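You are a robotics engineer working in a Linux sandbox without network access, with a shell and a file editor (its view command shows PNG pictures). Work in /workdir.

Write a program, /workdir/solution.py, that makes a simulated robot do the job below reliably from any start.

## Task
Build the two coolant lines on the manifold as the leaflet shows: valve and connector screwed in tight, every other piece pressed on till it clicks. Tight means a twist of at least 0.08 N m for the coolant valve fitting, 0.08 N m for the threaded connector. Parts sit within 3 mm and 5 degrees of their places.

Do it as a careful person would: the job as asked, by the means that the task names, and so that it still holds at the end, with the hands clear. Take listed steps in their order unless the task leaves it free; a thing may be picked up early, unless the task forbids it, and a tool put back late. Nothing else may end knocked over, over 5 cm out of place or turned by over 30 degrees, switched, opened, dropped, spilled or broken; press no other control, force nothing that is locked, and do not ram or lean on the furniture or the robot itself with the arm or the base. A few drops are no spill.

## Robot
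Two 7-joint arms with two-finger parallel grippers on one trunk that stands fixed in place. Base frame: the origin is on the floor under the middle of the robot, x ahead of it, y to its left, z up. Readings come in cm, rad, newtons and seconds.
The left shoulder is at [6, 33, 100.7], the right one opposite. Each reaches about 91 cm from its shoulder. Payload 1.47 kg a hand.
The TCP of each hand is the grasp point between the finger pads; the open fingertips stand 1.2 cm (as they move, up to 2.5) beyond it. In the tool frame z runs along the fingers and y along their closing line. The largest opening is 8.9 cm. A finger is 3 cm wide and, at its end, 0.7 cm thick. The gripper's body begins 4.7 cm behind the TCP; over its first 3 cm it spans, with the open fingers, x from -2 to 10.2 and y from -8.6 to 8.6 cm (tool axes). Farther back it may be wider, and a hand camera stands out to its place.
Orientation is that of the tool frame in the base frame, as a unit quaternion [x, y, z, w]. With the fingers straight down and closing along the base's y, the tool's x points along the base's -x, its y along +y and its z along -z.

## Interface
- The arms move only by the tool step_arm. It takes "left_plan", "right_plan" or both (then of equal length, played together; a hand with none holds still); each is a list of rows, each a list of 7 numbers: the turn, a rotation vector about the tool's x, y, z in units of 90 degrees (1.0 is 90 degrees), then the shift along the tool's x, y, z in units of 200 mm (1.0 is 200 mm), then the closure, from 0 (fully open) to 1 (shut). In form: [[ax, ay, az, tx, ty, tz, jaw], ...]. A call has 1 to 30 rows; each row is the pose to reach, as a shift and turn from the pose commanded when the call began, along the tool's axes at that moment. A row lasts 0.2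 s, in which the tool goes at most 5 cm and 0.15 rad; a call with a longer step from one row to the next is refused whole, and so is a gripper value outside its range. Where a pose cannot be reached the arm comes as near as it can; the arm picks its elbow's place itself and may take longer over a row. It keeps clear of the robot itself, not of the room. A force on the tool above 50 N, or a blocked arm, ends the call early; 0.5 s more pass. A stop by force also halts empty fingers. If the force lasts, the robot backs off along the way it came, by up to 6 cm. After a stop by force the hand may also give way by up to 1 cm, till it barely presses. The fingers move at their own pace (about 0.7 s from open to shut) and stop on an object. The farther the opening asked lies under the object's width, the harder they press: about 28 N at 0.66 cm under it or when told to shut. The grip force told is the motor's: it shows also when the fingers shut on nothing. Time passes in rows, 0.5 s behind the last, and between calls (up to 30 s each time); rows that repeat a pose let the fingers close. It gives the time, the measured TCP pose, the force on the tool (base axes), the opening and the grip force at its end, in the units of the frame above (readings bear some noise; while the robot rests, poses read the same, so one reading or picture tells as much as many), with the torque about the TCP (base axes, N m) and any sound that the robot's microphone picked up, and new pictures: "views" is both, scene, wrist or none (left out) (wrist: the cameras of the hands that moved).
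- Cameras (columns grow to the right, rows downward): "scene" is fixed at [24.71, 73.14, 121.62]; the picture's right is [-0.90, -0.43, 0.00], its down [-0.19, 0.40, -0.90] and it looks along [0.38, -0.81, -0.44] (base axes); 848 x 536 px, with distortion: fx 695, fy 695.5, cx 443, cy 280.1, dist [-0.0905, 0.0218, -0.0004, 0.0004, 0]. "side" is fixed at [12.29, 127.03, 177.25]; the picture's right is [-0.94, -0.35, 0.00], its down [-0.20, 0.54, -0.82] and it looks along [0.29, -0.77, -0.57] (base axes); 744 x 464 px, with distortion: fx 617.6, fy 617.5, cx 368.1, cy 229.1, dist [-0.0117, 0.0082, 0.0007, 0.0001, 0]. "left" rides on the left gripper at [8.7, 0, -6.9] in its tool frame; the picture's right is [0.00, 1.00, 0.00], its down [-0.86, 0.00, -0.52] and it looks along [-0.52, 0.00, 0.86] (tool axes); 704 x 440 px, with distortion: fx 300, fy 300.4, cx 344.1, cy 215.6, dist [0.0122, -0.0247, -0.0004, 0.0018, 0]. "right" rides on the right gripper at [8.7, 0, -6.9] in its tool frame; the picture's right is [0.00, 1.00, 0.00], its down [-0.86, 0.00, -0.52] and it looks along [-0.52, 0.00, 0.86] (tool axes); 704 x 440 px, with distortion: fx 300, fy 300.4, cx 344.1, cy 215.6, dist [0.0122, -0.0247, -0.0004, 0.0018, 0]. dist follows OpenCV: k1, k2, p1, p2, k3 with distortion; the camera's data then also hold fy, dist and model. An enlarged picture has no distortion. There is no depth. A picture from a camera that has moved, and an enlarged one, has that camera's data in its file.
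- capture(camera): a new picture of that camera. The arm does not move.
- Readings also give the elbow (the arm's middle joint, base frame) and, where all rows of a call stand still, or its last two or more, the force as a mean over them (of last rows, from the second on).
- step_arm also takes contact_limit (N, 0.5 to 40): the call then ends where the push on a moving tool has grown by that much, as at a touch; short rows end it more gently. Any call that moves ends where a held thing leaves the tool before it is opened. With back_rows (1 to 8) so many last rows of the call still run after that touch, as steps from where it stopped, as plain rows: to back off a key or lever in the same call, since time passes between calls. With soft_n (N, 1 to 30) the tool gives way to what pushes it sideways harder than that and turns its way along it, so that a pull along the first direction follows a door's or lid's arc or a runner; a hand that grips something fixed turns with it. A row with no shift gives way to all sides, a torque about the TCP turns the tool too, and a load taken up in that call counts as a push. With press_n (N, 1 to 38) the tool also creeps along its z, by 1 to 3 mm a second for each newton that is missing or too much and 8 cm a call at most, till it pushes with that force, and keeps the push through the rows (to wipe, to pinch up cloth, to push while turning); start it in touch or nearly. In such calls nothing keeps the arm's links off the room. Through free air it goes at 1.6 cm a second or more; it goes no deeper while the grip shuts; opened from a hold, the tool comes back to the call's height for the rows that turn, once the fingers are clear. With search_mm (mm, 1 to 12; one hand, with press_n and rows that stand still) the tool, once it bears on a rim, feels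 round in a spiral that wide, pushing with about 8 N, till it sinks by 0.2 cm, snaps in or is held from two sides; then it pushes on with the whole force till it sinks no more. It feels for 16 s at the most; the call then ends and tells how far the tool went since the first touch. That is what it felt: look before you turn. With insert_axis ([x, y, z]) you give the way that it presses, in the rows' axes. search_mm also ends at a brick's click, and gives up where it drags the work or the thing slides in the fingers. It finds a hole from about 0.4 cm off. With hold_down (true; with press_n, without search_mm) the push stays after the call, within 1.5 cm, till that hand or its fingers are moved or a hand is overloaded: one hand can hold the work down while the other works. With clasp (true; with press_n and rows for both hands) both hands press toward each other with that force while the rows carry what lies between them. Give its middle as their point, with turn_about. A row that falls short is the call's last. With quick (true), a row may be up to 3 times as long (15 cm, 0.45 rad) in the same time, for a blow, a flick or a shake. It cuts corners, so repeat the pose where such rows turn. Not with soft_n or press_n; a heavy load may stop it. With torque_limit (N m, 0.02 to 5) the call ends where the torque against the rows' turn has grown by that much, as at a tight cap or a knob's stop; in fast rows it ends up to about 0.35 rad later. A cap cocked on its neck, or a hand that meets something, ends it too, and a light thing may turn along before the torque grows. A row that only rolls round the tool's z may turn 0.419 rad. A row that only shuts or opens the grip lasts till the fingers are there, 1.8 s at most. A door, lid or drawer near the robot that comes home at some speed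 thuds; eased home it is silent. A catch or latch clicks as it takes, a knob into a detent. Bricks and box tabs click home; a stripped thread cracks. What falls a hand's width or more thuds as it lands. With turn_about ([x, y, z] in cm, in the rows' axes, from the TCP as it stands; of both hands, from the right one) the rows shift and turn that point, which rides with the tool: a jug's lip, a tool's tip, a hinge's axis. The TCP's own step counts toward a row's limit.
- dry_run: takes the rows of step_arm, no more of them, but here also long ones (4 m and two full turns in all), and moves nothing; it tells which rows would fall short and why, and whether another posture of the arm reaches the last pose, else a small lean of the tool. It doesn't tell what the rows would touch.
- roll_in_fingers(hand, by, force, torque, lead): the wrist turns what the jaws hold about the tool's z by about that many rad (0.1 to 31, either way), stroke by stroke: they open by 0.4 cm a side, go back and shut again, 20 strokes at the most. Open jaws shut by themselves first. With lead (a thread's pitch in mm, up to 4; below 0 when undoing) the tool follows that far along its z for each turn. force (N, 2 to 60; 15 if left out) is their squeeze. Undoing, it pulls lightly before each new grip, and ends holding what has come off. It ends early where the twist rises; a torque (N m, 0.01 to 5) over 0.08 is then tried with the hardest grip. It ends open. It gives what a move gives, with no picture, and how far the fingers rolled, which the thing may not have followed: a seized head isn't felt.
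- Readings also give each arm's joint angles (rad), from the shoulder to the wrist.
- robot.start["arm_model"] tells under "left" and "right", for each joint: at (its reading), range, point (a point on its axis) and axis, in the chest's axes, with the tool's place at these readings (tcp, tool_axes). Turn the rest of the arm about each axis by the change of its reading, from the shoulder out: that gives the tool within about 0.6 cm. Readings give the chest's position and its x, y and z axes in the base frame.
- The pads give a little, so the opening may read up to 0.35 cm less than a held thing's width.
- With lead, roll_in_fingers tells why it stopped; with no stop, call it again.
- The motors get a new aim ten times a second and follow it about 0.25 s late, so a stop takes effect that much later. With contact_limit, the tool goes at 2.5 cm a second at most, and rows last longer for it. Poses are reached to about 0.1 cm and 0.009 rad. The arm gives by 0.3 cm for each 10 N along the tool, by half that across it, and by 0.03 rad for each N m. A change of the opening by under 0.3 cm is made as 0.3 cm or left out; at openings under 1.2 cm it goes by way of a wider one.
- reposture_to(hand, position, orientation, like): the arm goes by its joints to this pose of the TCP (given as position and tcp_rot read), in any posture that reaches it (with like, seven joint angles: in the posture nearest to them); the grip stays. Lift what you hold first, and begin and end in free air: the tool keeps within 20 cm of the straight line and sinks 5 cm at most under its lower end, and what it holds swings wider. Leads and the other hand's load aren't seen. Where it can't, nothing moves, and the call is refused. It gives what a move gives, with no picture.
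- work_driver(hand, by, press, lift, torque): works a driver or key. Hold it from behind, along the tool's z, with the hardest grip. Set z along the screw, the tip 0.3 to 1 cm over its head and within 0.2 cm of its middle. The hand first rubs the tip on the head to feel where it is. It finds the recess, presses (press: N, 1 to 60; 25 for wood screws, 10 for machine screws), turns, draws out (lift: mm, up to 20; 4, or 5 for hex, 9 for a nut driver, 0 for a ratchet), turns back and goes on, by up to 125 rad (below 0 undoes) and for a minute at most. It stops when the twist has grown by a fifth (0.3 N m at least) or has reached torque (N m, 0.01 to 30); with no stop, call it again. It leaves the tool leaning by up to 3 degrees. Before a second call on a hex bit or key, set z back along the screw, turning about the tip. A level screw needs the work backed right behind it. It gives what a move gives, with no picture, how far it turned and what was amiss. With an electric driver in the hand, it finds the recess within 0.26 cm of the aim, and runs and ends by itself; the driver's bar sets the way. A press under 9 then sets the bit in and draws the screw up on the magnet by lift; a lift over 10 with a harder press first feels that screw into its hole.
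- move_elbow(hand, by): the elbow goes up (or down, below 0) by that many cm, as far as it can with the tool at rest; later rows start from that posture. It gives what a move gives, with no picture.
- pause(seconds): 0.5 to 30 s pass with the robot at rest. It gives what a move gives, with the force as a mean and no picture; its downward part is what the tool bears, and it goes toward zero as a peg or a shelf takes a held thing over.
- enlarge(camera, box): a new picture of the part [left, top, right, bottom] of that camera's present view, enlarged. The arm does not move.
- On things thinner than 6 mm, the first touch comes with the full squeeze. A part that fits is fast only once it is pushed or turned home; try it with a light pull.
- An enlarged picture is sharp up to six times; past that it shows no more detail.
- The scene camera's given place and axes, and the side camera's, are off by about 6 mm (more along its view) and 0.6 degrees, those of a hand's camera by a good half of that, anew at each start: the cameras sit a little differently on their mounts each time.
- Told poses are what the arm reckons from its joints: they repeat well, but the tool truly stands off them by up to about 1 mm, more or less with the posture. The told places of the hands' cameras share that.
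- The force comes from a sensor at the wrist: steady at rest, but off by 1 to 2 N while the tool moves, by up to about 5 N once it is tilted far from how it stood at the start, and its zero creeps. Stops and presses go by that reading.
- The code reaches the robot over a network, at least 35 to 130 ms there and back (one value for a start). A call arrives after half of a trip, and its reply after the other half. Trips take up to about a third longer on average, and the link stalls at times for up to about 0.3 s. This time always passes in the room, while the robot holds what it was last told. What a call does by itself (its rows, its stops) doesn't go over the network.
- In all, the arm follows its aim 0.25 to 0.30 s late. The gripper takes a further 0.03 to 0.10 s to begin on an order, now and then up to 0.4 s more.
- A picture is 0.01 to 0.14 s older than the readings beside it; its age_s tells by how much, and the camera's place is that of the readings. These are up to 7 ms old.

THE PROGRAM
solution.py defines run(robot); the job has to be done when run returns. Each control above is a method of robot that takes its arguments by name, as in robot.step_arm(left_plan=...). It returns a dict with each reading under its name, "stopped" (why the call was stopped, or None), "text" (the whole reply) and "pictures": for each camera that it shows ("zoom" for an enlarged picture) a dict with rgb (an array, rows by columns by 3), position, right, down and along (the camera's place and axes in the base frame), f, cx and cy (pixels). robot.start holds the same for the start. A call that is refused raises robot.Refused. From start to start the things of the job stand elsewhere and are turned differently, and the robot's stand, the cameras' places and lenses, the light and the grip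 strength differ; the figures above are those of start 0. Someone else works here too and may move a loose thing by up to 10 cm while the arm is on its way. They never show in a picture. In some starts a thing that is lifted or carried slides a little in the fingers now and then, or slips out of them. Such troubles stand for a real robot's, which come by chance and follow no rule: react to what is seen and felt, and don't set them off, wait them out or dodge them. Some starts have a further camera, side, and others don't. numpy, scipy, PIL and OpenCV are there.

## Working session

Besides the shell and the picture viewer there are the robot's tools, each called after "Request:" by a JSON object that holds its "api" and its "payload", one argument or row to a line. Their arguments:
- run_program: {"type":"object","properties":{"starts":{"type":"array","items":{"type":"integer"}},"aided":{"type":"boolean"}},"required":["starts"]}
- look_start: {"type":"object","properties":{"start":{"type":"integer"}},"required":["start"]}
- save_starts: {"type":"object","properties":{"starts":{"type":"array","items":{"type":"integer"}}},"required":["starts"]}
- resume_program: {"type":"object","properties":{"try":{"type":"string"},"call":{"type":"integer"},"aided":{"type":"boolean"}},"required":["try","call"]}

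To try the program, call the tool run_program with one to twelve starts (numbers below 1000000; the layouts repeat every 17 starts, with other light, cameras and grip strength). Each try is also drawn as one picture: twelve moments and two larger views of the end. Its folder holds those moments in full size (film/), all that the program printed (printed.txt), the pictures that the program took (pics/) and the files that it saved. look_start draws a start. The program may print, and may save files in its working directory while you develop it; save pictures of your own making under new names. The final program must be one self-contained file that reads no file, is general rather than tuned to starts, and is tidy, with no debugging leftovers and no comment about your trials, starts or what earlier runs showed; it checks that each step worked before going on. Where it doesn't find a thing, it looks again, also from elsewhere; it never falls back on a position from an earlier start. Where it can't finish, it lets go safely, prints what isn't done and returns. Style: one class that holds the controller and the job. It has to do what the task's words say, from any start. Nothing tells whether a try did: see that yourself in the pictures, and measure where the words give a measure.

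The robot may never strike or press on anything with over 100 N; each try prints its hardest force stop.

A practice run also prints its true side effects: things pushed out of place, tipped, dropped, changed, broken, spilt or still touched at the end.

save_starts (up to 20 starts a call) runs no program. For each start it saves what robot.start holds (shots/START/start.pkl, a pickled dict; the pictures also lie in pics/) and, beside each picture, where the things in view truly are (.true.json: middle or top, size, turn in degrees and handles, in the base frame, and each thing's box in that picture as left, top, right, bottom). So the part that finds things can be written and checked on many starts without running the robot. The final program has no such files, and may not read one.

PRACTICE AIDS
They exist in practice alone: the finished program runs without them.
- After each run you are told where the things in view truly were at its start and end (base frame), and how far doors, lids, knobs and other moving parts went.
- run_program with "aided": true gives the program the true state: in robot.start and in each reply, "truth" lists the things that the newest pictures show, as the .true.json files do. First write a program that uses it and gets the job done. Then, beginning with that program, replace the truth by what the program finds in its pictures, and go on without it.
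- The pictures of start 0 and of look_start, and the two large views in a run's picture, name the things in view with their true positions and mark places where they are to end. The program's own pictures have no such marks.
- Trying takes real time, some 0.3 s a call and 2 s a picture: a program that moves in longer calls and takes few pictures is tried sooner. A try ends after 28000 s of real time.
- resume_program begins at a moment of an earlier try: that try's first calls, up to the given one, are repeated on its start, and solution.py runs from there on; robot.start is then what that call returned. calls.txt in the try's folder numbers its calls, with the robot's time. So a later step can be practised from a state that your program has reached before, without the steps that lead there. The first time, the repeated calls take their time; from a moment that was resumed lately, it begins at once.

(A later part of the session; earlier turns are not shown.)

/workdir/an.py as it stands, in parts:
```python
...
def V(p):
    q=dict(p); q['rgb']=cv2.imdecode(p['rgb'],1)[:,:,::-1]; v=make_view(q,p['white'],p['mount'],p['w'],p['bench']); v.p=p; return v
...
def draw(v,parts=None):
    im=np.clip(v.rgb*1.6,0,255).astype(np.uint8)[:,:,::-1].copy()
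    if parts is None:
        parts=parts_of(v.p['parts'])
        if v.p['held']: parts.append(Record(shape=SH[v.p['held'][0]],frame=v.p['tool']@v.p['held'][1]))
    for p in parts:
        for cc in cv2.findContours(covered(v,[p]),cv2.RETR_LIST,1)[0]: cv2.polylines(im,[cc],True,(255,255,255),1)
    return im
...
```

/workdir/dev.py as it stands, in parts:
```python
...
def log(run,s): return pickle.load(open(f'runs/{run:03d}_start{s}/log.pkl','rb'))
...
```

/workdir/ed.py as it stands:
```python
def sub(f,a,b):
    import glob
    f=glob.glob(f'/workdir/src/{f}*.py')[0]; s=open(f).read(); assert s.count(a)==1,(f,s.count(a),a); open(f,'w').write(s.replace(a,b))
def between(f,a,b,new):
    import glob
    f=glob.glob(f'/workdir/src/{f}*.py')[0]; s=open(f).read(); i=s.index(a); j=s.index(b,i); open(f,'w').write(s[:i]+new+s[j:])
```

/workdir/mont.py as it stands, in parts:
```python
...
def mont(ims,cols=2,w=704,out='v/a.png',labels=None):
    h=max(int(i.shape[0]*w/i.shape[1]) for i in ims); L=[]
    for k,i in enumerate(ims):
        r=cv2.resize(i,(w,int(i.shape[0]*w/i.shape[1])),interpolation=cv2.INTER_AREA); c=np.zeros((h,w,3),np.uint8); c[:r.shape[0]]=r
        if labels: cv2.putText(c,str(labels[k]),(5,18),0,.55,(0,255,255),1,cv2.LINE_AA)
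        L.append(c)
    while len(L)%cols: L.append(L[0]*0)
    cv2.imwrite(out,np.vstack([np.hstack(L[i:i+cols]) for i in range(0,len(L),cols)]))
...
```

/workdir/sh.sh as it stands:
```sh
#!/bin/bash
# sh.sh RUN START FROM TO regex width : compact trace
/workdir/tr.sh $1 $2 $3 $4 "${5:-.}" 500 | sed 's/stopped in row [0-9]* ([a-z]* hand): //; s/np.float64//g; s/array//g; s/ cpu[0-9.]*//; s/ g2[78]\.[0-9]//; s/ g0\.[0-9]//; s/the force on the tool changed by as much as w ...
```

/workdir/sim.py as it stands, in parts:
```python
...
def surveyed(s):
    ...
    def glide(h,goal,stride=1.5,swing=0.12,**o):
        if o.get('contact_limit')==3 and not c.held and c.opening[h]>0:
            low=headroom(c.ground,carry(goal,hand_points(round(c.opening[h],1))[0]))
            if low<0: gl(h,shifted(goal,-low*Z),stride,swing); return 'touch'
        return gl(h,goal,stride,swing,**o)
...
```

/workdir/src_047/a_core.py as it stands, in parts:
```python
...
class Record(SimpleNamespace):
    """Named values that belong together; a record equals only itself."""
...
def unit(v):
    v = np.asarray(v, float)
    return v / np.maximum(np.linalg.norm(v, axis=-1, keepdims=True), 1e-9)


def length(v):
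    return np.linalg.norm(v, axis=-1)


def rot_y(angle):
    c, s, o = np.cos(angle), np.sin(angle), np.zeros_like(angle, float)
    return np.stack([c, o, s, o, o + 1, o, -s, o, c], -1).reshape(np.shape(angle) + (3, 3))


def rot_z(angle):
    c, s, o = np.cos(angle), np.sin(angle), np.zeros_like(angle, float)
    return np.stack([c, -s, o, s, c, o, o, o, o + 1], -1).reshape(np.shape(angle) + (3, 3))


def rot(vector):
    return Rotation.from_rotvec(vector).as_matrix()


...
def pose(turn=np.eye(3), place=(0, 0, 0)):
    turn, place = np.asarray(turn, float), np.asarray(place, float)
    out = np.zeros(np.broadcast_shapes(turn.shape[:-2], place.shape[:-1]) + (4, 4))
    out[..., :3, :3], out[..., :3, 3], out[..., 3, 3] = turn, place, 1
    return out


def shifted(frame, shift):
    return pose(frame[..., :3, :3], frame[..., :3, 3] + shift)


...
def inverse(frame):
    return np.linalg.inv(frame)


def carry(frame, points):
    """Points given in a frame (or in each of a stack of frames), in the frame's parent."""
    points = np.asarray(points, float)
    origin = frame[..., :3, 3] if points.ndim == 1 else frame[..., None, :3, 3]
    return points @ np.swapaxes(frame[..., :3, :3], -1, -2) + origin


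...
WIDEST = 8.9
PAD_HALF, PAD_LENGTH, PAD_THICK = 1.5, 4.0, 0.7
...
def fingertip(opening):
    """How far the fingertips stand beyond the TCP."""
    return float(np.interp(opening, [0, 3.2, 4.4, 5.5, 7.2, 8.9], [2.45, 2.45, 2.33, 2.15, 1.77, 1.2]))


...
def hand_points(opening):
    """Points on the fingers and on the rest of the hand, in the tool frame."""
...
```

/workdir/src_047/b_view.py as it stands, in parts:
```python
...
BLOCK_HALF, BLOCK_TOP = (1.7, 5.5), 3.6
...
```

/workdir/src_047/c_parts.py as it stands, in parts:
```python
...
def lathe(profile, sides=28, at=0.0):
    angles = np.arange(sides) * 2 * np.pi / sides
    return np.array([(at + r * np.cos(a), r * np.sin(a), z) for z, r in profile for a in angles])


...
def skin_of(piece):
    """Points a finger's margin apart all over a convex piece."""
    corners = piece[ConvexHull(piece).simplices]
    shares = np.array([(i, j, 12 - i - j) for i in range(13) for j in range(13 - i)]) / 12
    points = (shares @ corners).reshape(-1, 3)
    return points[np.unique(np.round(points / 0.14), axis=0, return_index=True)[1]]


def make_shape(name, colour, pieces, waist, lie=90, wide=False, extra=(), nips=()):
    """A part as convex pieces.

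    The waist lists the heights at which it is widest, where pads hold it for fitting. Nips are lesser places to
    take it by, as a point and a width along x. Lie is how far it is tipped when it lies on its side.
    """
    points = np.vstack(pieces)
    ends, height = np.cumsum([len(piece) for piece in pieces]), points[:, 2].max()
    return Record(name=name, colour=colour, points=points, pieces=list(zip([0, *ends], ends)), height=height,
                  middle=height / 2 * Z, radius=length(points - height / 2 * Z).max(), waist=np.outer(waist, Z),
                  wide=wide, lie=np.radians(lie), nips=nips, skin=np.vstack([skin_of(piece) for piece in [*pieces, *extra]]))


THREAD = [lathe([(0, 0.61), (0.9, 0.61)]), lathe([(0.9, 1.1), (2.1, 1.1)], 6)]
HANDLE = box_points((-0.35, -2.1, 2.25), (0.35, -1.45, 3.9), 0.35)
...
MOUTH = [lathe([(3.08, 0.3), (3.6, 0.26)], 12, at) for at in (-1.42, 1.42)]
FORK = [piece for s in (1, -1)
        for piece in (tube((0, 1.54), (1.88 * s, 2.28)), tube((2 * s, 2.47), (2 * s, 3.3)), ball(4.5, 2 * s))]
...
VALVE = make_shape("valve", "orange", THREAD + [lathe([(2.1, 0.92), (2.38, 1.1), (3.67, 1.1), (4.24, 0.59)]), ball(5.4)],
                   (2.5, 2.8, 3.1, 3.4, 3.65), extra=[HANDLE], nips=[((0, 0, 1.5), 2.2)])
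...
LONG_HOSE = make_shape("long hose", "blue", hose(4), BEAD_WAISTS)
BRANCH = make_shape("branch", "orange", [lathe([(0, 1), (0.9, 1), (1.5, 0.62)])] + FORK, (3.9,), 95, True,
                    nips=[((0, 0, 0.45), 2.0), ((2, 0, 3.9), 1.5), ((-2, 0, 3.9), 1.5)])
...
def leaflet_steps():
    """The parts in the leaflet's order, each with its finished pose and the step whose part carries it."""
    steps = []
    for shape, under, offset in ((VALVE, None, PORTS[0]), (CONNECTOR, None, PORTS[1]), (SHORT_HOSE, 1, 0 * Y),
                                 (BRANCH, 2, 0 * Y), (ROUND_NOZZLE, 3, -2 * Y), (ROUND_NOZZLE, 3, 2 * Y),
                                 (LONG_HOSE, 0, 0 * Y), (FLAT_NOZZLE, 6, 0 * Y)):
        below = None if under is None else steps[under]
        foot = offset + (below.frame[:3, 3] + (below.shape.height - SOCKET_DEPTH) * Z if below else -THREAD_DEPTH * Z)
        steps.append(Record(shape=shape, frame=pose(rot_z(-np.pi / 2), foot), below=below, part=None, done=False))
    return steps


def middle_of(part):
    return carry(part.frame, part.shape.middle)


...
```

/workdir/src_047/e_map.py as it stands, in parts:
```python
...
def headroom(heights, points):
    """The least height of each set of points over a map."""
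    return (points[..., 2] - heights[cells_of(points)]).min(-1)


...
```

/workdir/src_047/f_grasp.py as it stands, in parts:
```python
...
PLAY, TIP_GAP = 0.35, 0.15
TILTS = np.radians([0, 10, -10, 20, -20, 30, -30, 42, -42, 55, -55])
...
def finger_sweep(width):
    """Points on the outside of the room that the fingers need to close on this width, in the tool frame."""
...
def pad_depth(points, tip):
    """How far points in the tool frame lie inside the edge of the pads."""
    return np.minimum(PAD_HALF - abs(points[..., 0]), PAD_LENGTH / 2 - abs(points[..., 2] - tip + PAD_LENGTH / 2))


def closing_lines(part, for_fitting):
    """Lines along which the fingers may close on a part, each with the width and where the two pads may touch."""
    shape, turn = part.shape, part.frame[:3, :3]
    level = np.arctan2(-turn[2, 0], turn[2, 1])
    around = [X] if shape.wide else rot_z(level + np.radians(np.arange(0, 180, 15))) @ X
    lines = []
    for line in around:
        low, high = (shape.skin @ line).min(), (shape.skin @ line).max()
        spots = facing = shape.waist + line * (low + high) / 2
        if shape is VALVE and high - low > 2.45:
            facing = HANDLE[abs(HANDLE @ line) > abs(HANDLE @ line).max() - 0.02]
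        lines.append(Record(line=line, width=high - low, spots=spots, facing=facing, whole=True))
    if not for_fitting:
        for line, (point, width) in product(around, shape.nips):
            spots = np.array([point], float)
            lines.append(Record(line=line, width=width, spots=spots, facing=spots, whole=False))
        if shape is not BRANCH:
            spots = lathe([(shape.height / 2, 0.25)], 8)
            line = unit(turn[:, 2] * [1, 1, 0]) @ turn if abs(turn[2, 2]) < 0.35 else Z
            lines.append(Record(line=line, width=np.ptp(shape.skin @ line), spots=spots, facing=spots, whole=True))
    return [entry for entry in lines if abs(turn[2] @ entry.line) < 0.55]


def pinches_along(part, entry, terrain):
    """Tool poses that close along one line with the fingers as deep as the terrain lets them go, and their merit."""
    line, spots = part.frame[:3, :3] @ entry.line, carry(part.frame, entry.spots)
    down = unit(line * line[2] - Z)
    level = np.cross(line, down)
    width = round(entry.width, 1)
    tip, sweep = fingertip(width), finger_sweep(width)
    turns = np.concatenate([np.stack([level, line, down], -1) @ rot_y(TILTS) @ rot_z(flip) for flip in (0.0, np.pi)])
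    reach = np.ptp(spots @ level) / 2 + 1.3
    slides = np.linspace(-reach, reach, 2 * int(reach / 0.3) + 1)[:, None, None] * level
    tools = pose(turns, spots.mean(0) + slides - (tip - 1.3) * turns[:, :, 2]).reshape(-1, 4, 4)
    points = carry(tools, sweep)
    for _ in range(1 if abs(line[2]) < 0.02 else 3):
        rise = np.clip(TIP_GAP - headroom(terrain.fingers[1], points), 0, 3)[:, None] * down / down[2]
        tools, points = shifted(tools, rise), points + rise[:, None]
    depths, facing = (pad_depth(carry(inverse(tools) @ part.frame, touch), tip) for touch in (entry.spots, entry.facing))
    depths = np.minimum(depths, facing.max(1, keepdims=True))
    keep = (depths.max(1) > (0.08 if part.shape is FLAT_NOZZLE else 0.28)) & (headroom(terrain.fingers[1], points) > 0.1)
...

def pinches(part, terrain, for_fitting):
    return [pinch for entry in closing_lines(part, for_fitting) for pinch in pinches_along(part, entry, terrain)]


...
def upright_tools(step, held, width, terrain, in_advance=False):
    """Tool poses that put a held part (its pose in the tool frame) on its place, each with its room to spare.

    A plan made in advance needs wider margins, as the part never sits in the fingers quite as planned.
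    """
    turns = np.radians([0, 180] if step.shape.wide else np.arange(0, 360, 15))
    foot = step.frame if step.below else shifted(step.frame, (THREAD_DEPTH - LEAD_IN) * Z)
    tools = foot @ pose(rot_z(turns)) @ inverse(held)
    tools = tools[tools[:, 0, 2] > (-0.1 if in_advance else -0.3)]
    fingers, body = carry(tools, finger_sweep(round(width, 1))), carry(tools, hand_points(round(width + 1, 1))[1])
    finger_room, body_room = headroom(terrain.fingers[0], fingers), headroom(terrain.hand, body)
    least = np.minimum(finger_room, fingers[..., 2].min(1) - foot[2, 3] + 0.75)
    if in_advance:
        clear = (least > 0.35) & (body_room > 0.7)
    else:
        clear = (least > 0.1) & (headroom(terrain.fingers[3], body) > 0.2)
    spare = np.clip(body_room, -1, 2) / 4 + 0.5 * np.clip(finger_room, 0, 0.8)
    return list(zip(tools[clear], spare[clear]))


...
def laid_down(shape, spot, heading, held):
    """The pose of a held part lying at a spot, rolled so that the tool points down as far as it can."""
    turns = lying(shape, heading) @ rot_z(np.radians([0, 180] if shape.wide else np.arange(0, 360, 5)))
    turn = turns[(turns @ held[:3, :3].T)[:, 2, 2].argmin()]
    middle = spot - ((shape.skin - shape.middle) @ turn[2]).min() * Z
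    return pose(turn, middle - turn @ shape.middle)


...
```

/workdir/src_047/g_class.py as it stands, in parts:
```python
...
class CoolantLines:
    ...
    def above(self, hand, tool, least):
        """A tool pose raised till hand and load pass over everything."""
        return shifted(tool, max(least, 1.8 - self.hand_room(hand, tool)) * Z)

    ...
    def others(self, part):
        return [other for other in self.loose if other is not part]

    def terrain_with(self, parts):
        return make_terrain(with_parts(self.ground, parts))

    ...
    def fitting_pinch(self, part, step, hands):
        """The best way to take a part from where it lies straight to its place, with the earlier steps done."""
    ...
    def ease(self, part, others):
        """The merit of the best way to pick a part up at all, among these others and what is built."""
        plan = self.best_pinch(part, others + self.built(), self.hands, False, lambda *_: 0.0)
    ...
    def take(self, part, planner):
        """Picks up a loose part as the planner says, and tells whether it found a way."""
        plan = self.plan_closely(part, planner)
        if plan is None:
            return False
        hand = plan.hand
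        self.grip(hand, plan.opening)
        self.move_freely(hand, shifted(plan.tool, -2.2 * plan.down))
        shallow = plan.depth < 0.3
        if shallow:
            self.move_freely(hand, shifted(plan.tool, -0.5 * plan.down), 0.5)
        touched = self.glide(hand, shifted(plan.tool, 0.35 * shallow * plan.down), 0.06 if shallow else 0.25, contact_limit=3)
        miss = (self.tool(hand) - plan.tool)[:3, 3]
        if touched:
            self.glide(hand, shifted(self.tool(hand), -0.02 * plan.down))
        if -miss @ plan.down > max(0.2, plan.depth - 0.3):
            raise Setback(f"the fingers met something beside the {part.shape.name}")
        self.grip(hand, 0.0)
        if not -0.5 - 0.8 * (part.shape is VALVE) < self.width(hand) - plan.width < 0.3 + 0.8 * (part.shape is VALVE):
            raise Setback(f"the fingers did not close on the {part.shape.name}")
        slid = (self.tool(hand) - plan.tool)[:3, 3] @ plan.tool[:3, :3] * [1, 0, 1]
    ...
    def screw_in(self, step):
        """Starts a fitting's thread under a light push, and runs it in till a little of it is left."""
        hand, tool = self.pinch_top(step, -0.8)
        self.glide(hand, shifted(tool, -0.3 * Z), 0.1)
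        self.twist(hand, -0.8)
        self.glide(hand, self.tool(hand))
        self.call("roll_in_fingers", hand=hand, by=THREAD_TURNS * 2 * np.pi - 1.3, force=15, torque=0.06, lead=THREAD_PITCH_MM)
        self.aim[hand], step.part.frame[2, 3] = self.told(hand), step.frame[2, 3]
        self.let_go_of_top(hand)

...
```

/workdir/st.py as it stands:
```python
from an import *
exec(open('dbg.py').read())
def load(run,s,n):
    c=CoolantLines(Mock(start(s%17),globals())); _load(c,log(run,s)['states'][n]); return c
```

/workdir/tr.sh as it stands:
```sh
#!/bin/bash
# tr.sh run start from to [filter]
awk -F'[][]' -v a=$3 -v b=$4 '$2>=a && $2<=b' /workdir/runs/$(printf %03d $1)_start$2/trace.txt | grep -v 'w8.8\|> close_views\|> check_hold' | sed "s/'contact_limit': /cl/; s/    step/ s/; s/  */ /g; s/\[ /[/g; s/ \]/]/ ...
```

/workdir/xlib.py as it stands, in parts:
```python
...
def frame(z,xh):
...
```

```bash
cd /workdir && ./sh.sh 45 3 470 720 . 190 | grep -v "go \|elbow\|n2 q" | cut -c1-170 | sed 's/ aim-p.*//' | head -150
```

```text
[470] s r p[-1.42 -3.64 13.21] F[1.9 1.41 2.8] Tz-0.04 w5.47
[471] s r p[-1.37 -3.6 13.2] F[-1. -0.3 1.5] Tz-0.07 w5.47
[473] s r {cl8} p[-1.4 -3.54 16.69] F[-1.7 0.4 0.5] Tz-0.06 w6.31
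[473] > examine branch
[481] < examine branch {'score': 0.743, 'aside': 0.034, 'high': 0.076, 'tilt': 0.003, 'twist': -3.081}
[481] > carry_out round nozzle
[481] > take round nozzle
[481] fitting_pinch right merit1.99 val2.72 w2.00 d0.45 z[0.1 0.14 -0.98] axis[0.99 0. 0.1] foot[-1.54 0. 1.95]
[490] fitting_pinch right merit1.69 val2.47 w2.00 d0.31 z[0.2 0.28 -0.94] axis[1. 0. 0.02] foot[-1.38 0. 2.13]
[494] s r {cl8} p[12.06 -0.96 5.21] F[-0.8 0.5 0.3] Tz-0.04 w3.16
[495] s r {cl3} p[12.14 -0.99 3.] F[-1.2 0.3 0.7] Tz-0.05 w3.16
[497] s r {cl8} p[12.17 -1. 4.49] F[-1.1 0.1 0.2] Tz-0.05 w2.0
[498] s r {cl8} p[12.18 -1.03 8.03] F[-1.3 0.4 0.1] Tz-0.07 w2.0
[499] < check_hold axis[1. 0. 0.02] x[-0.01 -0.97 0.26] foot[-1.35 0. 2.15]
[499] > set_on round nozzle
[505] < check_hold axis[1. 0. 0.02] x[-0.01 -0.97 0.26] foot[-1.35 0. 2.15]
[506] s r {cl8} p[-2.2 -5.66 15.55] F[-1.7 0.6 0.8] Tz-0.08 w2.0
[507] s r {cl8} p[-2.13 -5.53 14.95] F[-1.8 0.4 0.8] Tz-0.07 w2.0
[508] s r {cl4} p[-2.18 -5.64 14.17] F[-1.7 0.7 1.4] Tz-0.1 w2.0 TOUCH
[509] s r {'press_n': 8, 'search_mm': 4} p[-2.31 -5.82 13.79] F[3.26 13.51 7.8] Tz0.08 w1.96 the right tool went since the first touch: [-0.12, -0.18, -0.32]
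[511] s r p[-2.23 -5.69 13.86] F[-0.62 6.3 4.3] Tz0.1 w1.96
[512] s r p[-2.21 -5.6 13.88] F[-1.31 3.1 2.4] Tz0.06 w1.96
[514] s r p[-2.18 -5.61 13.87] F[-3.51 3.19 7.2] Tz0.04 w1.96
[515] s r p[-2.17 -5.62 13.84] F[-4.51 2.49 12.3] Tz0.0 w1.96
[516] s r p[-2.15 -5.64 13.76] F[-6.61 2.18 18.3] Tz-0.04 w1.96
[517] s r p[-2.16 -5.63 13.74] F[-6.6 1.48 19.8] Tz-0.06 w1.96
[518] s r p[-2.18 -5.58 13.66] F[-2.81 3.49 0.] Tz-0.02 w1.96 heard: snap heard: snap
[522] s r {cl8} p[-2.21 -5.43 18.71] F[-1.6 0.6 0.7] Tz-0.09 w2.8
[523] > examine round nozzle
[531] < examine round nozzle {'score': 0.725, 'aside': 0.15, 'high': 0.109, 'tilt': 0.108, 'twist': 2.917}
[531] > carry_out round nozzle
[531] > take round nozzle
[531] fitting_pinch right merit2.40 val2.99 w1.99 d0.62 z[0.17 0. -0.98] axis[0.99 -0. 0.1] foot[-1.57 0. 1.76]
[541] fitting_pinch right merit2.39 val2.94 w1.99 d0.61 z[0.17 0. -0.98] axis[0.99 -0. 0.14] foot[-1.57 0. 1.74]
[553] s r {cl8} p[7.66 -13.85 5.02] F[-0.9 0.6 0.2] Tz-0.02 w3.16
[554] s r {cl3} p[7.66 -13.83 2.78] F[-1.1 0.4 0.6] Tz-0.01 w3.16
[556] s r {cl8} p[7.64 -13.9 4.21] F[-1.4 0.4 0.4] Tz-0.02 w2.0
[557] s r {cl8} p[7.64 -13.85 7.77] F[-1.3 0.4 0.1] Tz-0.02 w2.0
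[558] < check_hold axis[0.99 -0. 0.14] x[-0.05 -0.94 0.34] foot[-1.6 0. 1.69]
[558] > set_on round nozzle
[569] s r {cl8} p[-1.86 -1.32 16.12] F[-1.7 0.5 0.8] Tz-0.03 w1.96
[570] < check_hold axis[0.99 -0. 0.14] x[-0.05 -0.94 0.34] foot[-1.6 0. 1.69]
[571] s r {cl8} p[-1.86 -1.31 15.6] F[-1.7 0.7 0.8] Tz-0.07 w1.96
[572] s r {cl8} p[-1.9 -1.27 15.05] F[-1.6 0.7 1.1] Tz-0.06 w1.96
[573] s r {cl4} p[-1.83 -1.27 14.17] F[-1.8 -0.1 1.9] Tz-0.06 w1.96 TOUCH
[574] s r {'press_n': 8, 'search_mm': 4} p[-1.83 -1.21 13.84] F[-1.31 2. 9.] Tz-0.11 w1.96 the right tool went since the first touch: [-0.03, 0.03, -0.26]
[576] s r p[-1.82 -1.23 13.86] F[-0.3 1.8 4.4] Tz-0.07 w1.96
[578] s r p[-1.77 -1.17 13.86] F[-2.8 -0.11 7.9] Tz-0.2 w1.96
[579] s r p[-1.79 -1.15 13.83] F[-2.5 0.39 13.6] Tz-0.12 w1.96
[580] s r p[-1.79 -1.14 13.81] F[-3.9 0.89 18.1] Tz-0.12 w1.96
[581] s r p[-1.79 -1.17 13.54] F[-3.7 0.69 15.9] Tz-0.08 w1.96 heard: snap heard: snap
[582] s r p[-1.83 -1.21 13.56] F[-1.4 -1.6 1.7] Tz-0.19 w1.96
[584] s r {cl8} p[-1.81 -1.03 18.84] F[-1.8 0.5 0.8] Tz-0.04 w2.88
[584] > examine round nozzle
[593] < examine round nozzle {'score': 0.79, 'aside': 0.073, 'high': -0.081, 'tilt': 0.019, 'twist': 2.531}
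[593] > carry_out long hose
[593] > take long hose
[593] fitting_pinch right merit3.16 val3.94 w2.00 d0.71 z[0.17 -0.04 -0.98] axis[-0.98 -0. -0.17] foot[4.98 0. 2.75]
[602] fitting_pinch right merit3.16 val3.90 w2.00 d0.76 z[0.17 -0.04 -0.98] axis[0.99 0. -0.17] foot[-5. 0. 2.67]
[610] s r {cl8} p[-0.29 -24.87 6.] F[-1. 0.5 0.8] Tz-0.01 w3.23
[611] s r {cl3} p[-0.29 -24.86 3.77] F[-1.1 0.7 0.8] Tz-0.01 w3.23
[613] s r {cl8} p[-0.3 -24.9 5.2] F[-1.2 0.5 0.7] Tz-0.02 w2.0
[614] s r {cl8} p[-0.34 -24.88 8.73] F[-1. 0.6 0.5] Tz-0.02 w2.0
[615] < check_hold axis[0.99 0. -0.17] x[0.03 -0.99 0.15] foot[-5. 0. 2.62]
[615] > set_on long hose
[621] s r {cl8} p[-1.74 3.29 15.15] F[-1.3 0.6 0.8] Tz-0.11 w2.0
[622] < check_hold axis[0.99 0. -0.17] x[0.03 -0.99 0.15] foot[-5. 0. 2.62]
[623] s r {cl8} p[-1.78 3.37 14.36] F[-1.8 0.9 1.] Tz-0.18 w2.0
[624] s r {cl8} p[-1.62 3.28 13.88] F[-1.9 0.89 0.8] Tz-0.18 w2.0
[625] s r {cl4} p[-1.72 3.32 12.75] F[-1.2 0.4 1.6] Tz-0.15 w2.0 TOUCH
[626] s r p[-1.73 3.34 12.73] F[-2.7 -1.31 7.7] Tz-0.2 w2.0
[627] s r p[-1.74 3.33 12.71] F[-5.6 -1.71 14.2] Tz-0.19 w2.0
[628] s r p[-1.76 3.33 12.7] F[-6.79 -2.22 17.2] Tz-0.21 w2.0
[629] s r p[-1.77 3.37 12.71] F[-7.39 -2.52 20.3] Tz-0.23 w2.0
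[630] s r p[-1.79 3.4 12.74] F[-0.9 -1.1 2.3] Tz-0.24 w2.0
[632] s r {cl8} p[-1.84 3.44 18.41] F[-1.5 1.1 0.8] Tz-0.2 w2.84
[632] > examine long hose
[640] < examine long hose {'score': 0.769, 'aside': 0.063, 'high': 0.094, 'tilt': 0.006, 'twist': 3.125}
[640] > press_on long hose
[644] s r {cl8} p[-0.01 3.62 18.19] F[-1. 1. 0.7] Tz0.0 w0.0 g22.1
[645] s r {cl3} p[0.05 3.66 17.49] F[-0.9 1.3 1.] Tz-0.01 w0.0 g22.8 TOUCH
[646] s r p[0.07 3.67 17.48] F[-1.2 1.5 5.8] Tz-0.01 w0.0 g23.1
[647] s r p[0.14 3.71 17.46] F[-1.6 1.2 10.7] Tz-0.01 w0.0 g21.8
[648] s r p[0.16 3.68 17.45] F[-1.9 1.39 15.2] Tz-0.02 w0.0 g21.7
[649] s r p[0.19 3.75 17.44] F[-1.5 1.2 19.9] Tz-0.01 w0.0 g21.8
[650] s r p[0.04 3.66 17.34] F[-3.2 0.29 23.8] Tz-0.01 w0.0 g21.6 heard: snap heard: snap
[651] s r p[-0. 3.64 17.36] F[-0.9 1.3 3.1] Tz0.0 w0.0 g22.8
[653] > examine long hose
[661] < examine long hose {'score': 0.735, 'aside': 0.061, 'high': -0.044, 'tilt': 0.006, 'twist': 3.133}
[661] > carry_out flat nozzle
[661] > take flat nozzle
[661] fitting_pinch right merit1.73 val2.41 w3.44 d0.35 z[0. -0. -1.] axis[0.95 -0. 0.3] foot[-3.89 0. 1.15]
[671] fitting_pinch right merit1.72 val2.43 w3.44 d0.35 z[-0. 0. -1.] axis[0.97 -0. 0.26] foot[-3.94 0. 1.29]
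[677] s r {cl8} p[8.74 2.11 4.78] F[-0.9 1.2 0.5] Tz-0.01 w4.61
[678] s r {cl3} p[8.64 2.04 2.6] F[-1. 1.3 0.9] Tz-0.01 w4.61
[680] s r {cl8} p[8.65 2.03 4.09] F[-0.8 1.4 0.3] Tz-0.02 w3.4
[681] s r {cl8} p[8.64 2.05 7.6] F[-0.8 1.3 0.6] Tz-0.01 w3.4
[682] < check_hold axis[0.97 -0. 0.26] x[0. -1. -0.] foot[-3.88 0. 1.31]
[682] > set_on flat nozzle
[688] < check_hold axis[0.97 -0. 0.26] x[0. -1. -0.] foot[-3.88 0. 1.31]
[689] s r {cl8} p[-2.21 3.61 19.25] F[-1.1 1.4 1.] Tz-0.22 w3.4
[690] s r {cl8} p[-2.26 3.63 18.73] F[-1.3 1.3 0.7] Tz-0.19 w3.4
[691] s r {cl4} p[-2.29 3.64 17.91] F[-1.1 1.2 1.8] Tz-0.17 w3.4 TOUCH
[692] s r {'press_n': 8, 'search_mm': 4} p[-2.14 3.73 17.44] F[-1.8 1.7 2.1] Tz-0.15 w3.4 the right tool went since the first touch: [0.15, 0.09, -0.44] heard: snap it sa
[695] s r {cl8} p[-2.12 3.65 20.99] F[-1.5 1.1 0.8] Tz-0.16 w4.28
[695] > examine flat nozzle
[701] < examine flat nozzle {'score': 0.549, 'aside': 0.033, 'high': 0.023, 'tilt': 0.03, 'twist': 3.119}
[705] !! Both coolant lines are built.
```

```bash
cd /workdir && ./sh.sh 45 2 745 800 . 190 | grep -v "elbow" | sed 's/ aim-p.*//; s/ q\[.*//' | cut -c1-170 | head -50; python an.py 45 2 | tr ' ' '\n' | tail -22 | tr '\n' ' '; python an.py 45 3 | tr ' ' '\n' | tail -8 | tr '\n' ' '
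```

```text
[745] < examine long hose {'score': 0.804, 'aside': 0.068, 'high': 0.071, 'tilt': 0.003, 'twist': 2.349}
[745] > carry_out flat nozzle
[745] > take flat nozzle
[745] fitting_pinch left merit1.64 val2.21 w3.44 d0.31 z[-0. -0. -1.] axis[0.97 -0. 0.26] foot[-2.82 0. 1.32]
[747] go r n19 p[-20.02 -28.3 32.94]
[750] go l n15 p[-3.58 19.34 8.37]
[753] go l n15 p[-5.9 22.78 6.84]
[754] fitting_pinch left merit1.55 val2.33 w3.44 d0.28 z[-0. -0.01 -1.] axis[0.97 -0. 0.25] foot[-2.82 0. 1.39]
[755] go l n11 p[1.37 22. 9.21]
[757] s l p[1.34 22.09 9.22] F[-0.4 -0.2 -0.4] Tz0.0 w4.65
[758] s l {cl8} p[1.39 22.08 5.91] F[-0.5 -0. -0.3] Tz0.0 w4.65
[759] s l {cl8} p[1.15 22.21 5.81] F[-0.3 -0.2 -0.6] Tz0.0 w4.65
[760] s l {cl8} p[1.31 22.05 4.09] F[-0.3 -0.3 -0.3] Tz0.0 w4.65
[761] s l {cl3} p[1.17 22.09 3.35] F[-1. -0.3 1.6] Tz0.02 w4.69
[762] s l p[1.27 22.15 3.53] F[0.3 1.4 3.9] Tz0.0 w3.04
[763] s l {cl8} p[1.23 22.19 5.06] F[-0.7 -0.2 -0.4] Tz0.0 w3.04
[764] s l {cl8} p[1.25 22.16 8.55] F[-0.2 -0.2 -0.6] Tz0.0 w3.04
[765] < check_hold axis[0.97 -0. 0.25] x[0. -1. 0.] foot[-2.87 0. 1.31]
[765] > set_on flat nozzle
[766] go l n8 p[5.71 9.03 13.5]
[769] go l n25 p[-1.98 3.57 19.41]
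[771] s l {cl8} p[-1.96 3.59 18.9] F[-1.1 0.6 0.8] Tz-0.09 w3.04
[772] < check_hold axis[0.97 -0. 0.25] x[0. -1. 0.] foot[-2.87 0. 1.31]
[773] s l {cl8} p[-1.97 3.59 18.34] F[-0.4 0.5 0.6] Tz-0.07 w3.04
[774] s l {cl8} p[-1.96 3.59 17.69] F[-0.9 0.4 0.9] Tz-0.05 w3.04
[775] s l {cl4} p[-2.07 3.68 17.19] F[-0.9 0.5 0.5] Tz-0.05 w2.9 TOUCH
[776] s l {'press_n': 8, 'search_mm': 4} p[-1.82 3.57 16.62] F[-2. 1.1 7.9] Tz-0.05 w1.85 the left tool went since the first touch: [0.23, -0.08, -0.32]
[777] s l p[-1.83 3.57 16.62] F[-2. 1.1 8.1] Tz-0.06 w1.85
[778] s l p[-1.85 3.59 16.63] F[-0. 0.2 3.4] Tz-0.08 w1.85
[779] s l p[-1.86 3.6 16.61] F[-1.2 0.4 9.3] Tz-0.08 w1.85
[780] s l p[-1.84 3.59 16.59] F[-2. 0.4 13.6] Tz-0.06 w1.85
[781] s l p[-1.78 3.59 16.48] F[-2.6 0.49 16.4] Tz-0.08 w1.85 heard: snap heard: snap
[782] s l p[-1.81 3.62 16.47] F[-0.6 -0.6 4.2] Tz-0.05 w1.85
[783] s l p[-1.8 3.61 16.48] F[-0.7 0.1 1.5] Tz-0.08 w1.85
[784] s l p[-1.8 3.61 16.49] F[-0.8 0.6 0.9] Tz-0.06 w2.67
[785] s l {cl8} p[-1.86 3.59 21.04] F[-0.6 0.6 0.7] Tz-0.08 w2.67
[785] > examine flat nozzle
[787] go l n11 p[-7.93 4.06 16.23]
[790] go l n23 p[-3.31 5. 22.84]
[791] !! Setback: the flat nozzle does not stand in its place.
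[791] > recover 
[792] > survey 
[795] go l n17 p[-9.57 33.4 13.97]
[799] go l n9 p[-10.18 29.39 17.4]
136:c826:survey 137:c827:survey 138:c830:survey 139:c831:survey 140:c836:survey 141:c837:survey 142:c860:survey 143:c861:survey 144:c865:survey 145:c866:survey 146:c871:survey 147:c872:survey 148:c876:survey 149:c877:survey 150:c885:survey 151:c886:survey 152:c889:survey 153:c890:survey 154:c893:survey 155:c894:survey 156:c898:survey 157:c899:survey 102:c661:close_ 103:c668:close_ 104:c671:close_ 105:c675:take 106:c682:check_ 107:c688:check_ 108:c698:close_ 109:c701:close_ 
```

```bash
cd /workdir && python an.py 45 2 | tr ' ' '\n' | grep -E ":c7[4-9]" | tr '\n' ' '; python - <<'E'
from an import *
P=log(45,2)['pics']; idx=[i for i,p in enumerate(P) if 750<=p['n']<=791]
mont([draw(V(P[i])) for i in idx],3,520,labels=[f"{i} c{P[i]['n']} {P[i]['tag'][-28:]}" for i in idx])
E
```

```text
115:c740:close_ 116:c745:close_ 117:c751:close_ 118:c754:close_ 119:c756:take 120:c765:check_ 121:c772:check_ 122:c788:close_ 123:c791:close_ 124:c796:survey 125:c797:survey 
```

View /workdir/v/a.png

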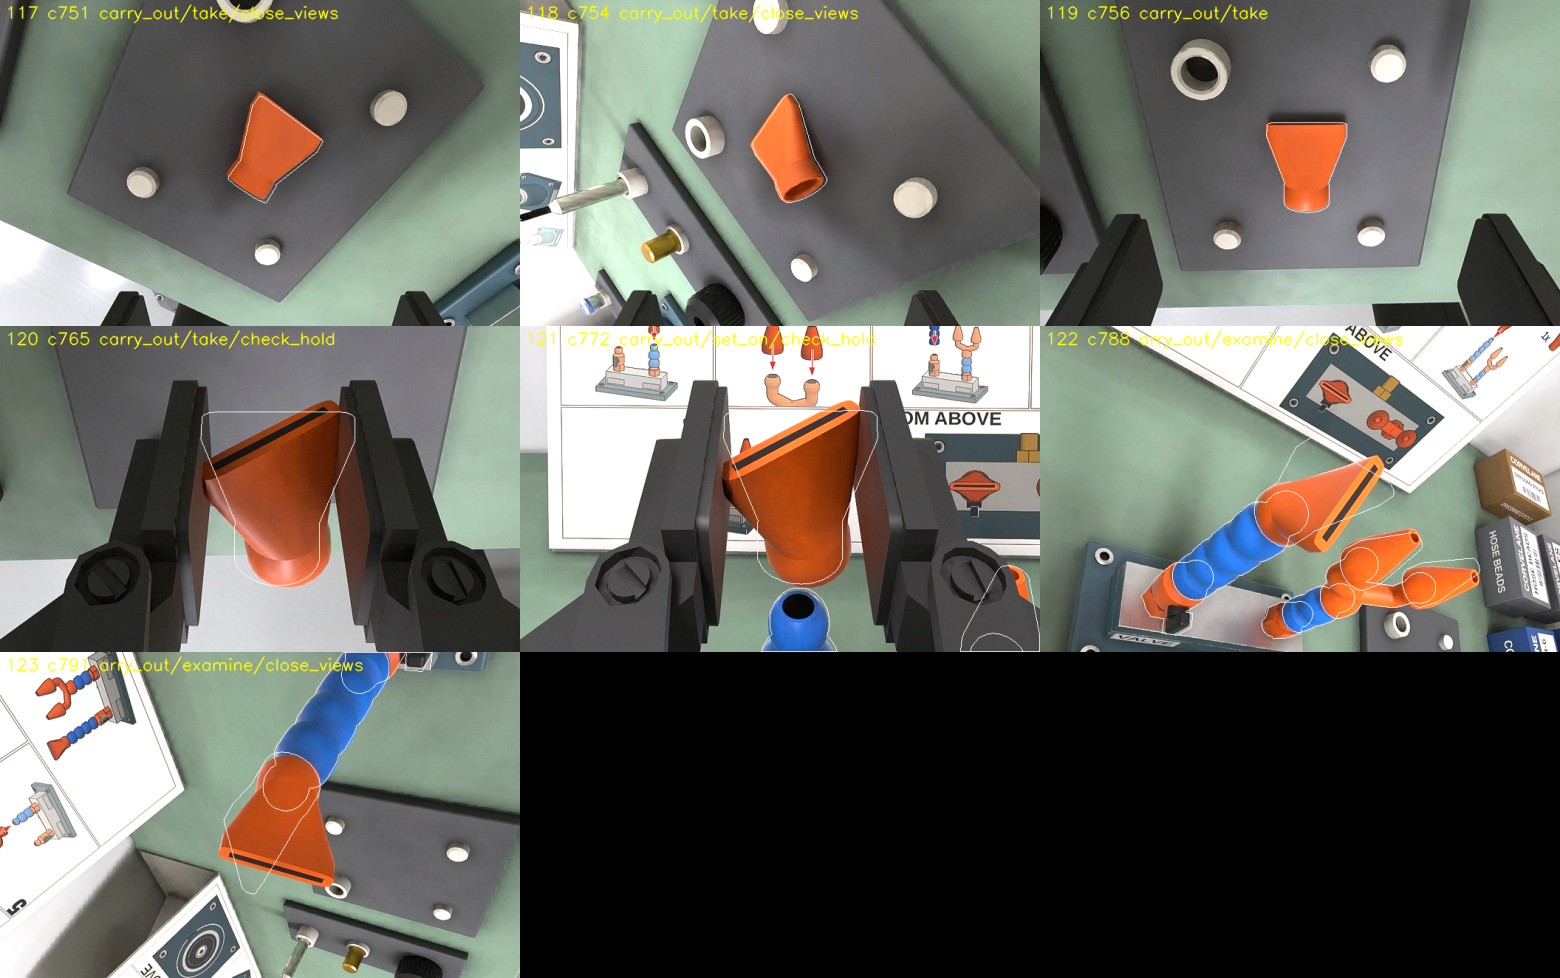

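```bash
cd /workdir && python - <<'E'
from ed import *
between('c','def make_shape(','THREAD = [','''def make_shape(name, colour, pieces, waist, crown=None, lie=90, wide=False, swivels=False, extra=(), nips=()):
    """A part as convex pieces.

    The waist lists the heights at which pads hold it for fitting. Nips are lesser places to take it by, as a point
    and a width along x. The crown is the fingertips' height and the width along y when it is taken from above.
    Lie is how far it is tipped when it lies on its side. A part that swivels can still be aimed once it is on.
    """
    points = np.vstack(pieces)
    ends, height = np.cumsum([len(piece) for piece in pieces]), points[:, 2].max()
    return Record(name=name, colour=colour, points=points, pieces=list(zip([0, *ends], ends)), height=height,
                  middle=height / 2 * Z, radius=length(points - height / 2 * Z).max(), waist=np.outer(waist, Z),
                  crown=crown or (height - 1.25, 1.45), lie=np.radians(lie), wide=wide, swivels=swivels, nips=nips,
                  skin=np.vstack([skin_of(piece) for piece in [*pieces, *extra]]))


''')
between('c','BRANCH = make_shape','THREAD_TURNS','''BRANCH = make_shape("branch", "orange", [lathe([(0, 1), (0.9, 1), (1.5, 0.62)])] + FORK, (3.9,), (1.7, 1.12), 95,
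                    wide=True, nips=[((0, 0, 0.45), 2.0), ((2, 0, 3.9), 1.5), ((-2, 0, 3.9), 1.5)])
ROUND_NOZZLE = make_shape("round nozzle", "orange", [lathe([(0, 1), (0.8, 1), (3.2, 0.36)])], (0.1, 0.3, 0.5, 0.7),
                          (2.3, 1.15), 106, swivels=True)
FLAT_NOZZLE = make_shape("flat nozzle", "orange",
                         [lathe([(0, 1.02), (0.86, 0.99)]), np.vstack([lathe([(0.86, 0.93)]), *MOUTH])],
                         (0.15, 0.3, 0.45, 0.6, 0.75), (2.8, 0.72), 105, wide=True, swivels=True)

SOCKET_DEPTH, JOINT, SEATED = 0.9, 0.3 * Z, 0.15
THREAD_DEPTH, LEAD_IN = 0.9, 0.5
''')
sub('c','part=None, done=False))','part=None,\n                            fast=False, done=False))')
between('f','def closing_lines(','def pinches(','''def closing_lines(part, for_fitting):
    """Lines along which the fingers may close on a part, each with the width and where the two pads may touch."""
    shape, turn = part.shape, part.frame[:3, :3]
    level = np.arctan2(-turn[2, 0], turn[2, 1])
    around = [X] if shape.wide else rot_z(level + np.radians(np.arange(0, 180, 15))) @ X

    def across(line, spots, points):
        low, high = (points @ line).min(), (points @ line).max()
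        spots = facing = spots + line * ((low + high) / 2 - spots.mean(0) @ line)
        if shape is VALVE and 2.45 < high - low < 4.5:
            facing = HANDLE[abs(HANDLE @ line) > abs(HANDLE @ line).max() - 0.02]
        return Record(line=line, width=high - low, spots=spots, facing=facing)

    band = shape.skin[(shape.skin[:, 2] > shape.waist[0, 2] - 0.1) & (shape.skin[:, 2] < shape.waist[-1, 2] + 0.1)]
    lines = [across(line, shape.waist, band) for line in around]
    if not for_fitting:
        for line, (point, width) in product(around, shape.nips):
            spots = np.array([point], float)
            lines.append(Record(line=line, width=width, spots=spots, facing=spots))
        if shape is not BRANCH:
            line = unit(turn[:, 2] * [1, 1, 0]) @ turn if abs(turn[2, 2]) < 0.35 else Z
            lines.append(across(line, lathe([(shape.height / 2, 0.25)], 8), shape.skin))
    return [entry for entry in lines if abs(turn[2] @ entry.line) < 0.55]


def pinches_along(part, entry, terrain):
    """Tool poses that close along one line with the fingers as deep as the terrain lets them go, and their merit.

    The flat nozzle's foot is held by just a corner of the pads, so it has shallower poses as well.
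    """
    line, spots = part.frame[:3, :3] @ entry.line, carry(part.frame, entry.spots)
    down = unit(line * line[2] - Z)
    level = np.cross(line, down)
    width = round(entry.width, 1)
    tip, sweep = fingertip(width), finger_sweep(width)
    turns = np.concatenate([np.stack([level, line, down], -1) @ rot_y(TILTS) @ rot_z(flip) for flip in (0.0, np.pi)])
    overhangs, stride = ((1.3, 1.0, 0.7, 0.4), 0.12) if part.shape is FLAT_NOZZLE else ((1.3,), 0.3)
    reach = np.ptp(spots @ level) / 2 + 1.3 + 0.8 * (part.shape is FLAT_NOZZLE)
    places = spots.mean(0) + np.linspace(-reach, reach, 2 * int(reach / stride) + 1)[:, None, None] * level
    tools = np.concatenate([pose(turns, places - (tip - past) * turns[:, :, 2]) for past in overhangs]).reshape(-1, 4, 4)
    points = carry(tools, sweep)
    for _ in range(1 if abs(line[2]) < 0.02 else 3):
        rise = np.clip(TIP_GAP - headroom(terrain.fingers[1], points), 0, 3)[:, None] * down / down[2]
        tools, points = shifted(tools, rise), points + rise[:, None]
    depths, facing = (pad_depth(carry(inverse(tools) @ part.frame, touch), tip) for touch in (entry.spots, entry.facing))
    depths = np.minimum(depths, facing.max(1, keepdims=True))
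    keep = (depths.max(1) > 0.28) & (headroom(terrain.fingers[1], points) > 0.1)
    tools, points, depths = tools[keep], points[keep], depths[keep]
    own = carry(inverse(tools) @ part.frame, part.shape.skin[::4])
    beside = abs(own[..., 1]) - entry.width / 2
    in_the_way = (abs(own[..., 0]) < PAD_HALF + 0.15) & (own[..., 2] < tip + 0.1) & (beside > 0.08) & (beside < 1.8)
    keep = (~in_the_way.any(1) & (own[..., 2].min(1) > -4)
            & (headroom(terrain.hand, carry(tools, hand_points(round(width + 1, 1))[1])) > 0.6))
    tools, points, depths = tools[keep], points[keep], depths[keep]
    spare = sum(extra * (headroom(terrain.fingers[i], points) > 0.05) for i, extra in ((2, 0.2), (3, 0.3)))
    heights = np.where(depths > 0.12, entry.spots[:, 2], np.nan)
    span = np.nan_to_num(np.fmax.reduce(heights, 1) - np.fmin.reduce(heights, 1))
    merit = 2.5 * np.minimum(depths.max(1), 0.7) + 0.4 * np.minimum(span, 1.8) + 1.4 * spare - 1.2 * abs(line[2])
    return [Record(tool=tool, width=entry.width, opening=min(WIDEST, entry.width + 2 * PLAY + room), down=down,
                   depth=depth, merit=value + 0.4 * (tool[:3, 2] @ down - 1))
            for tool, room, depth, value in zip(tools, spare, depths.max(1), merit)]


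''')
sub('f','''    least = np.minimum(finger_room, fingers[..., 2].min(1) - foot[2, 3] + 0.75)
''','''    off_foot = fingers - foot[:3, 3]
    least = np.minimum(finger_room, np.maximum(off_foot[..., 2] + 0.75, 2 * (length(off_foot[..., :2]) - 1)).min(1))
''')
between('g','        shallow = plan.depth','        miss = (self.tool(hand) - plan.tool)','''        touched = self.glide(hand, plan.tool, 0.25, contact_limit=3)
''')
E
cat > t30.py <<'E'
from sim import *
for s in eval(sys.argv[1]):
    c=surveyed(s); p=[q for q in c.loose if q.shape is FLAT_NOZZLE][0]
    t=time.process_time(); pl=c.fitting_pinch(p,c.steps[7],c.hands)
    print(s,middle_of(p).round(1),p.frame[:3,2].round(2),pl and (pl.hand,round(pl.merit,2),round(pl.depth,2),pl.tool[:3,2].round(2),pl.held[:3,2].round(2),pl.held[:3,3].round(2)),round(c.ease(p,c.others(p)),2),round(time.process_time()-t,1),flush=True)
E
export OMP_NUM_THREADS=1 OPENBLAS_NUM_THREADS=1; python t30.py 'range(17)'
```

```text
0 [-7.2  5.7  0.9] [-0.36 -0.9  -0.24] None 2.44 1.1
1 [-6.   5.   0.8] [ 0.18  0.95 -0.24] None 2.68 1.0
2 [ 9.9 -7.7  0.8] [ 0.73 -0.63 -0.27] None 2.62 1.0
3 [6.8 1.  0.8] [ 0.84  0.47 -0.28] None -inf 0.6
4 [  7.5 -13.5   0.9] [-0.94  0.25 -0.22] None 2.43 1.3
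5 [  8.2 -10.    0.8] [ 0.9   0.34 -0.26] None 2.67 1.0
6 [-5.4 -5.7  1. ] [ 0.17  0.98 -0.08] None 2.4 1.0
7 [-10.5  12.1   0.9] [-0.96  0.06 -0.26] None 2.67 1.1
8 [10.4 -1.6  1. ] [-0.96 -0.14 -0.24] None 2.65 1.1
9 [4.7 8.7 1. ] [ 0.46 -0.86 -0.23] None 2.61 1.4
10 [ 12.4 -17.6   1. ] [-0.84  0.49 -0.24] None 2.57 1.2
11 [  5.5 -21.5   1.8] [-0.77 -0.59 -0.24] None 2.05 0.8
12 [ 15.  -27.4   0.8] [-0.54  0.8  -0.26] None 2.38 1.2
13 [  9.  -14.    0.9] [ 0.66  0.71 -0.25] None 2.45 0.9
14 [ 11.8 -21.7   1. ] [ 0.17 -0.96 -0.24] None 2.43 1.1
15 [-5.6  0.8  0.8] [ 0.96  0.08 -0.29] None 1.41 1.1
16 [ -3.1 -30.4   1. ] [ 1.   -0.04 -0.09] None 1.79 1.1
```

```bash
cd /workdir && cat > t31.py <<'E'
from sim import *
c=surveyed(2); c.loose=[]; c.ground=np.where(c.ground==BLOCK_TOP,c.ground,0).astype(np.float32)
p=Record(shape=FLAT_NOZZLE,frame=laid_down(FLAT_NOZZLE,np.array([0,-15,0.]),np.pi,pose(rot(np.pi/2*X))))
T=c.terrain_with([]); T2=c.terrain_with(c.steps[:7]); st=c.steps[7]
O=pinches(p,T,True); print(len(O))
R=[]
for o in O:
    held=inverse(o.tool)@p.frame
    tools=st.frame@pose(rot_z(np.radians([0,180])))@inverse(held); tools=tools[tools[:,0,2]>-0.1]
    f=carry(tools,finger_sweep(2.0)); fr=headroom(T2.fingers[0],f); off=f-st.frame[:3,3]
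    l=np.maximum(off[...,2]+.75,2*(length(off[...,:2])-1)).min(1)
    if held[0,2]>0: R.append((round(np.degrees(np.arcsin(-held[2,2]))),round(o.depth,2),round(o.merit,2),fr.max().round(2),l.max().round(2),held[:3,3].round(2)))
for a in sorted({r[0] for r in R}):
    print(a,[r[1:] for r in sorted([r for r in R if r[0]==a],key=lambda r:-r[4])[:3]])
E
python t31.py
```

```text
482
-70 [(np.float64(0.67), np.float64(2.37), np.float64(-2.36), np.float64(0.01), array([-0.8 ,  0.  ,  1.64])), (np.float64(0.67), np.float64(2.39), np.float64(-2.35), np.float64(0.01), array([-0.81,  0.  ,  1.64])), (np.float64(0.68), np.float64(2.4), np.float64(-2.35), np.float64(0.01), array([-0.81,  0.  ,  1.63]))]
-57 [(np.float64(0.62), np.float64(2.39), np.float64(-0.64), np.float64(0.03), array([-1.04,  0.  ,  1.47])), (np.float64(0.64), np.float64(2.43), np.float64(-0.6), np.float64(0.03), array([-1.08,  0.  ,  1.44])), (np.float64(0.64), np.float64(2.43), np.float64(-0.67), np.float64(0.03), array([-1.03,  0.  ,  1.49]))]
-45 [(np.float64(0.3), np.float64(1.47), np.float64(-1.27), np.float64(0.03), array([-0.14,  0.  ,  2.04])), (np.float64(0.29), np.float64(1.44), np.float64(-1.29), np.float64(0.03), array([-0.12,  0.  ,  2.05])), (np.float64(0.35), np.float64(1.65), np.float64(-1.17), np.float64(0.03), array([-0.23,  0.  ,  1.99]))]
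-35 [(np.float64(0.32), np.float64(1.59), np.float64(-1.67), np.float64(0.04), array([0.42, 0.  , 2.05])), (np.float64(0.32), np.float64(1.61), np.float64(-1.65), np.float64(0.04), array([0.39, 0.  , 2.04])), (np.float64(0.29), np.float64(1.46), np.float64(-1.75), np.float64(0.04), array([0.49, 0.  , 2.08]))]
-25 [(np.float64(0.47), np.float64(1.98), np.float64(-1.94), np.float64(0.05), array([0.9 , 0.  , 1.82])), (np.float64(0.42), np.float64(1.85), np.float64(-1.99), np.float64(0.05), array([0.95, 0.  , 1.83])), (np.float64(0.39), np.float64(1.8), np.float64(-2.01), np.float64(0.04), array([0.97, 0.  , 1.84]))]
-15 [(np.float64(0.28), np.float64(1.46), np.float64(-1.92), np.float64(0.05), array([1.07, 0.  , 1.42])), (np.float64(0.28), np.float64(1.46), np.float64(-1.92), np.float64(0.05), array([1.07, 0.  , 1.42])), (np.float64(0.78), np.float64(2.69), np.float64(-1.12), np.float64(0.04), array([0.32, 0.  , 1.63]))]
-5 [(np.float64(0.58), np.float64(2.38), np.float64(-1.13), np.float64(0.06), array([0.42, 0.  , 1.86])), (np.float64(0.56), np.float64(2.33), np.float64(-1.01), np.float64(0.05), array([0.29, 0.  , 1.88])), (np.float64(0.31), np.float64(1.52), np.float64(-1.72), np.float64(0.04), array([1.04, 0.  , 1.48]))]
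5 [(np.float64(0.29), np.float64(1.47), np.float64(-1.77), np.float64(0.05), array([1.06, 0.  , 1.51])), (np.float64(0.34), np.float64(1.58), np.float64(-1.72), np.float64(0.04), array([1.01, 0.  , 1.53])), (np.float64(0.32), np.float64(1.52), np.float64(-1.75), np.float64(0.04), array([1.04, 0.  , 1.52]))]
15 [(np.float64(0.33), np.float64(1.53), np.float64(-1.86), np.float64(0.05), array([1.03, 0.  , 1.53])), (np.float64(0.35), np.float64(1.58), np.float64(-1.84), np.float64(0.05), array([1.  , 0.  , 1.54])), (np.float64(0.37), np.float64(1.64), np.float64(-1.81), np.float64(0.05), array([0.98, 0.  , 1.56]))]
```

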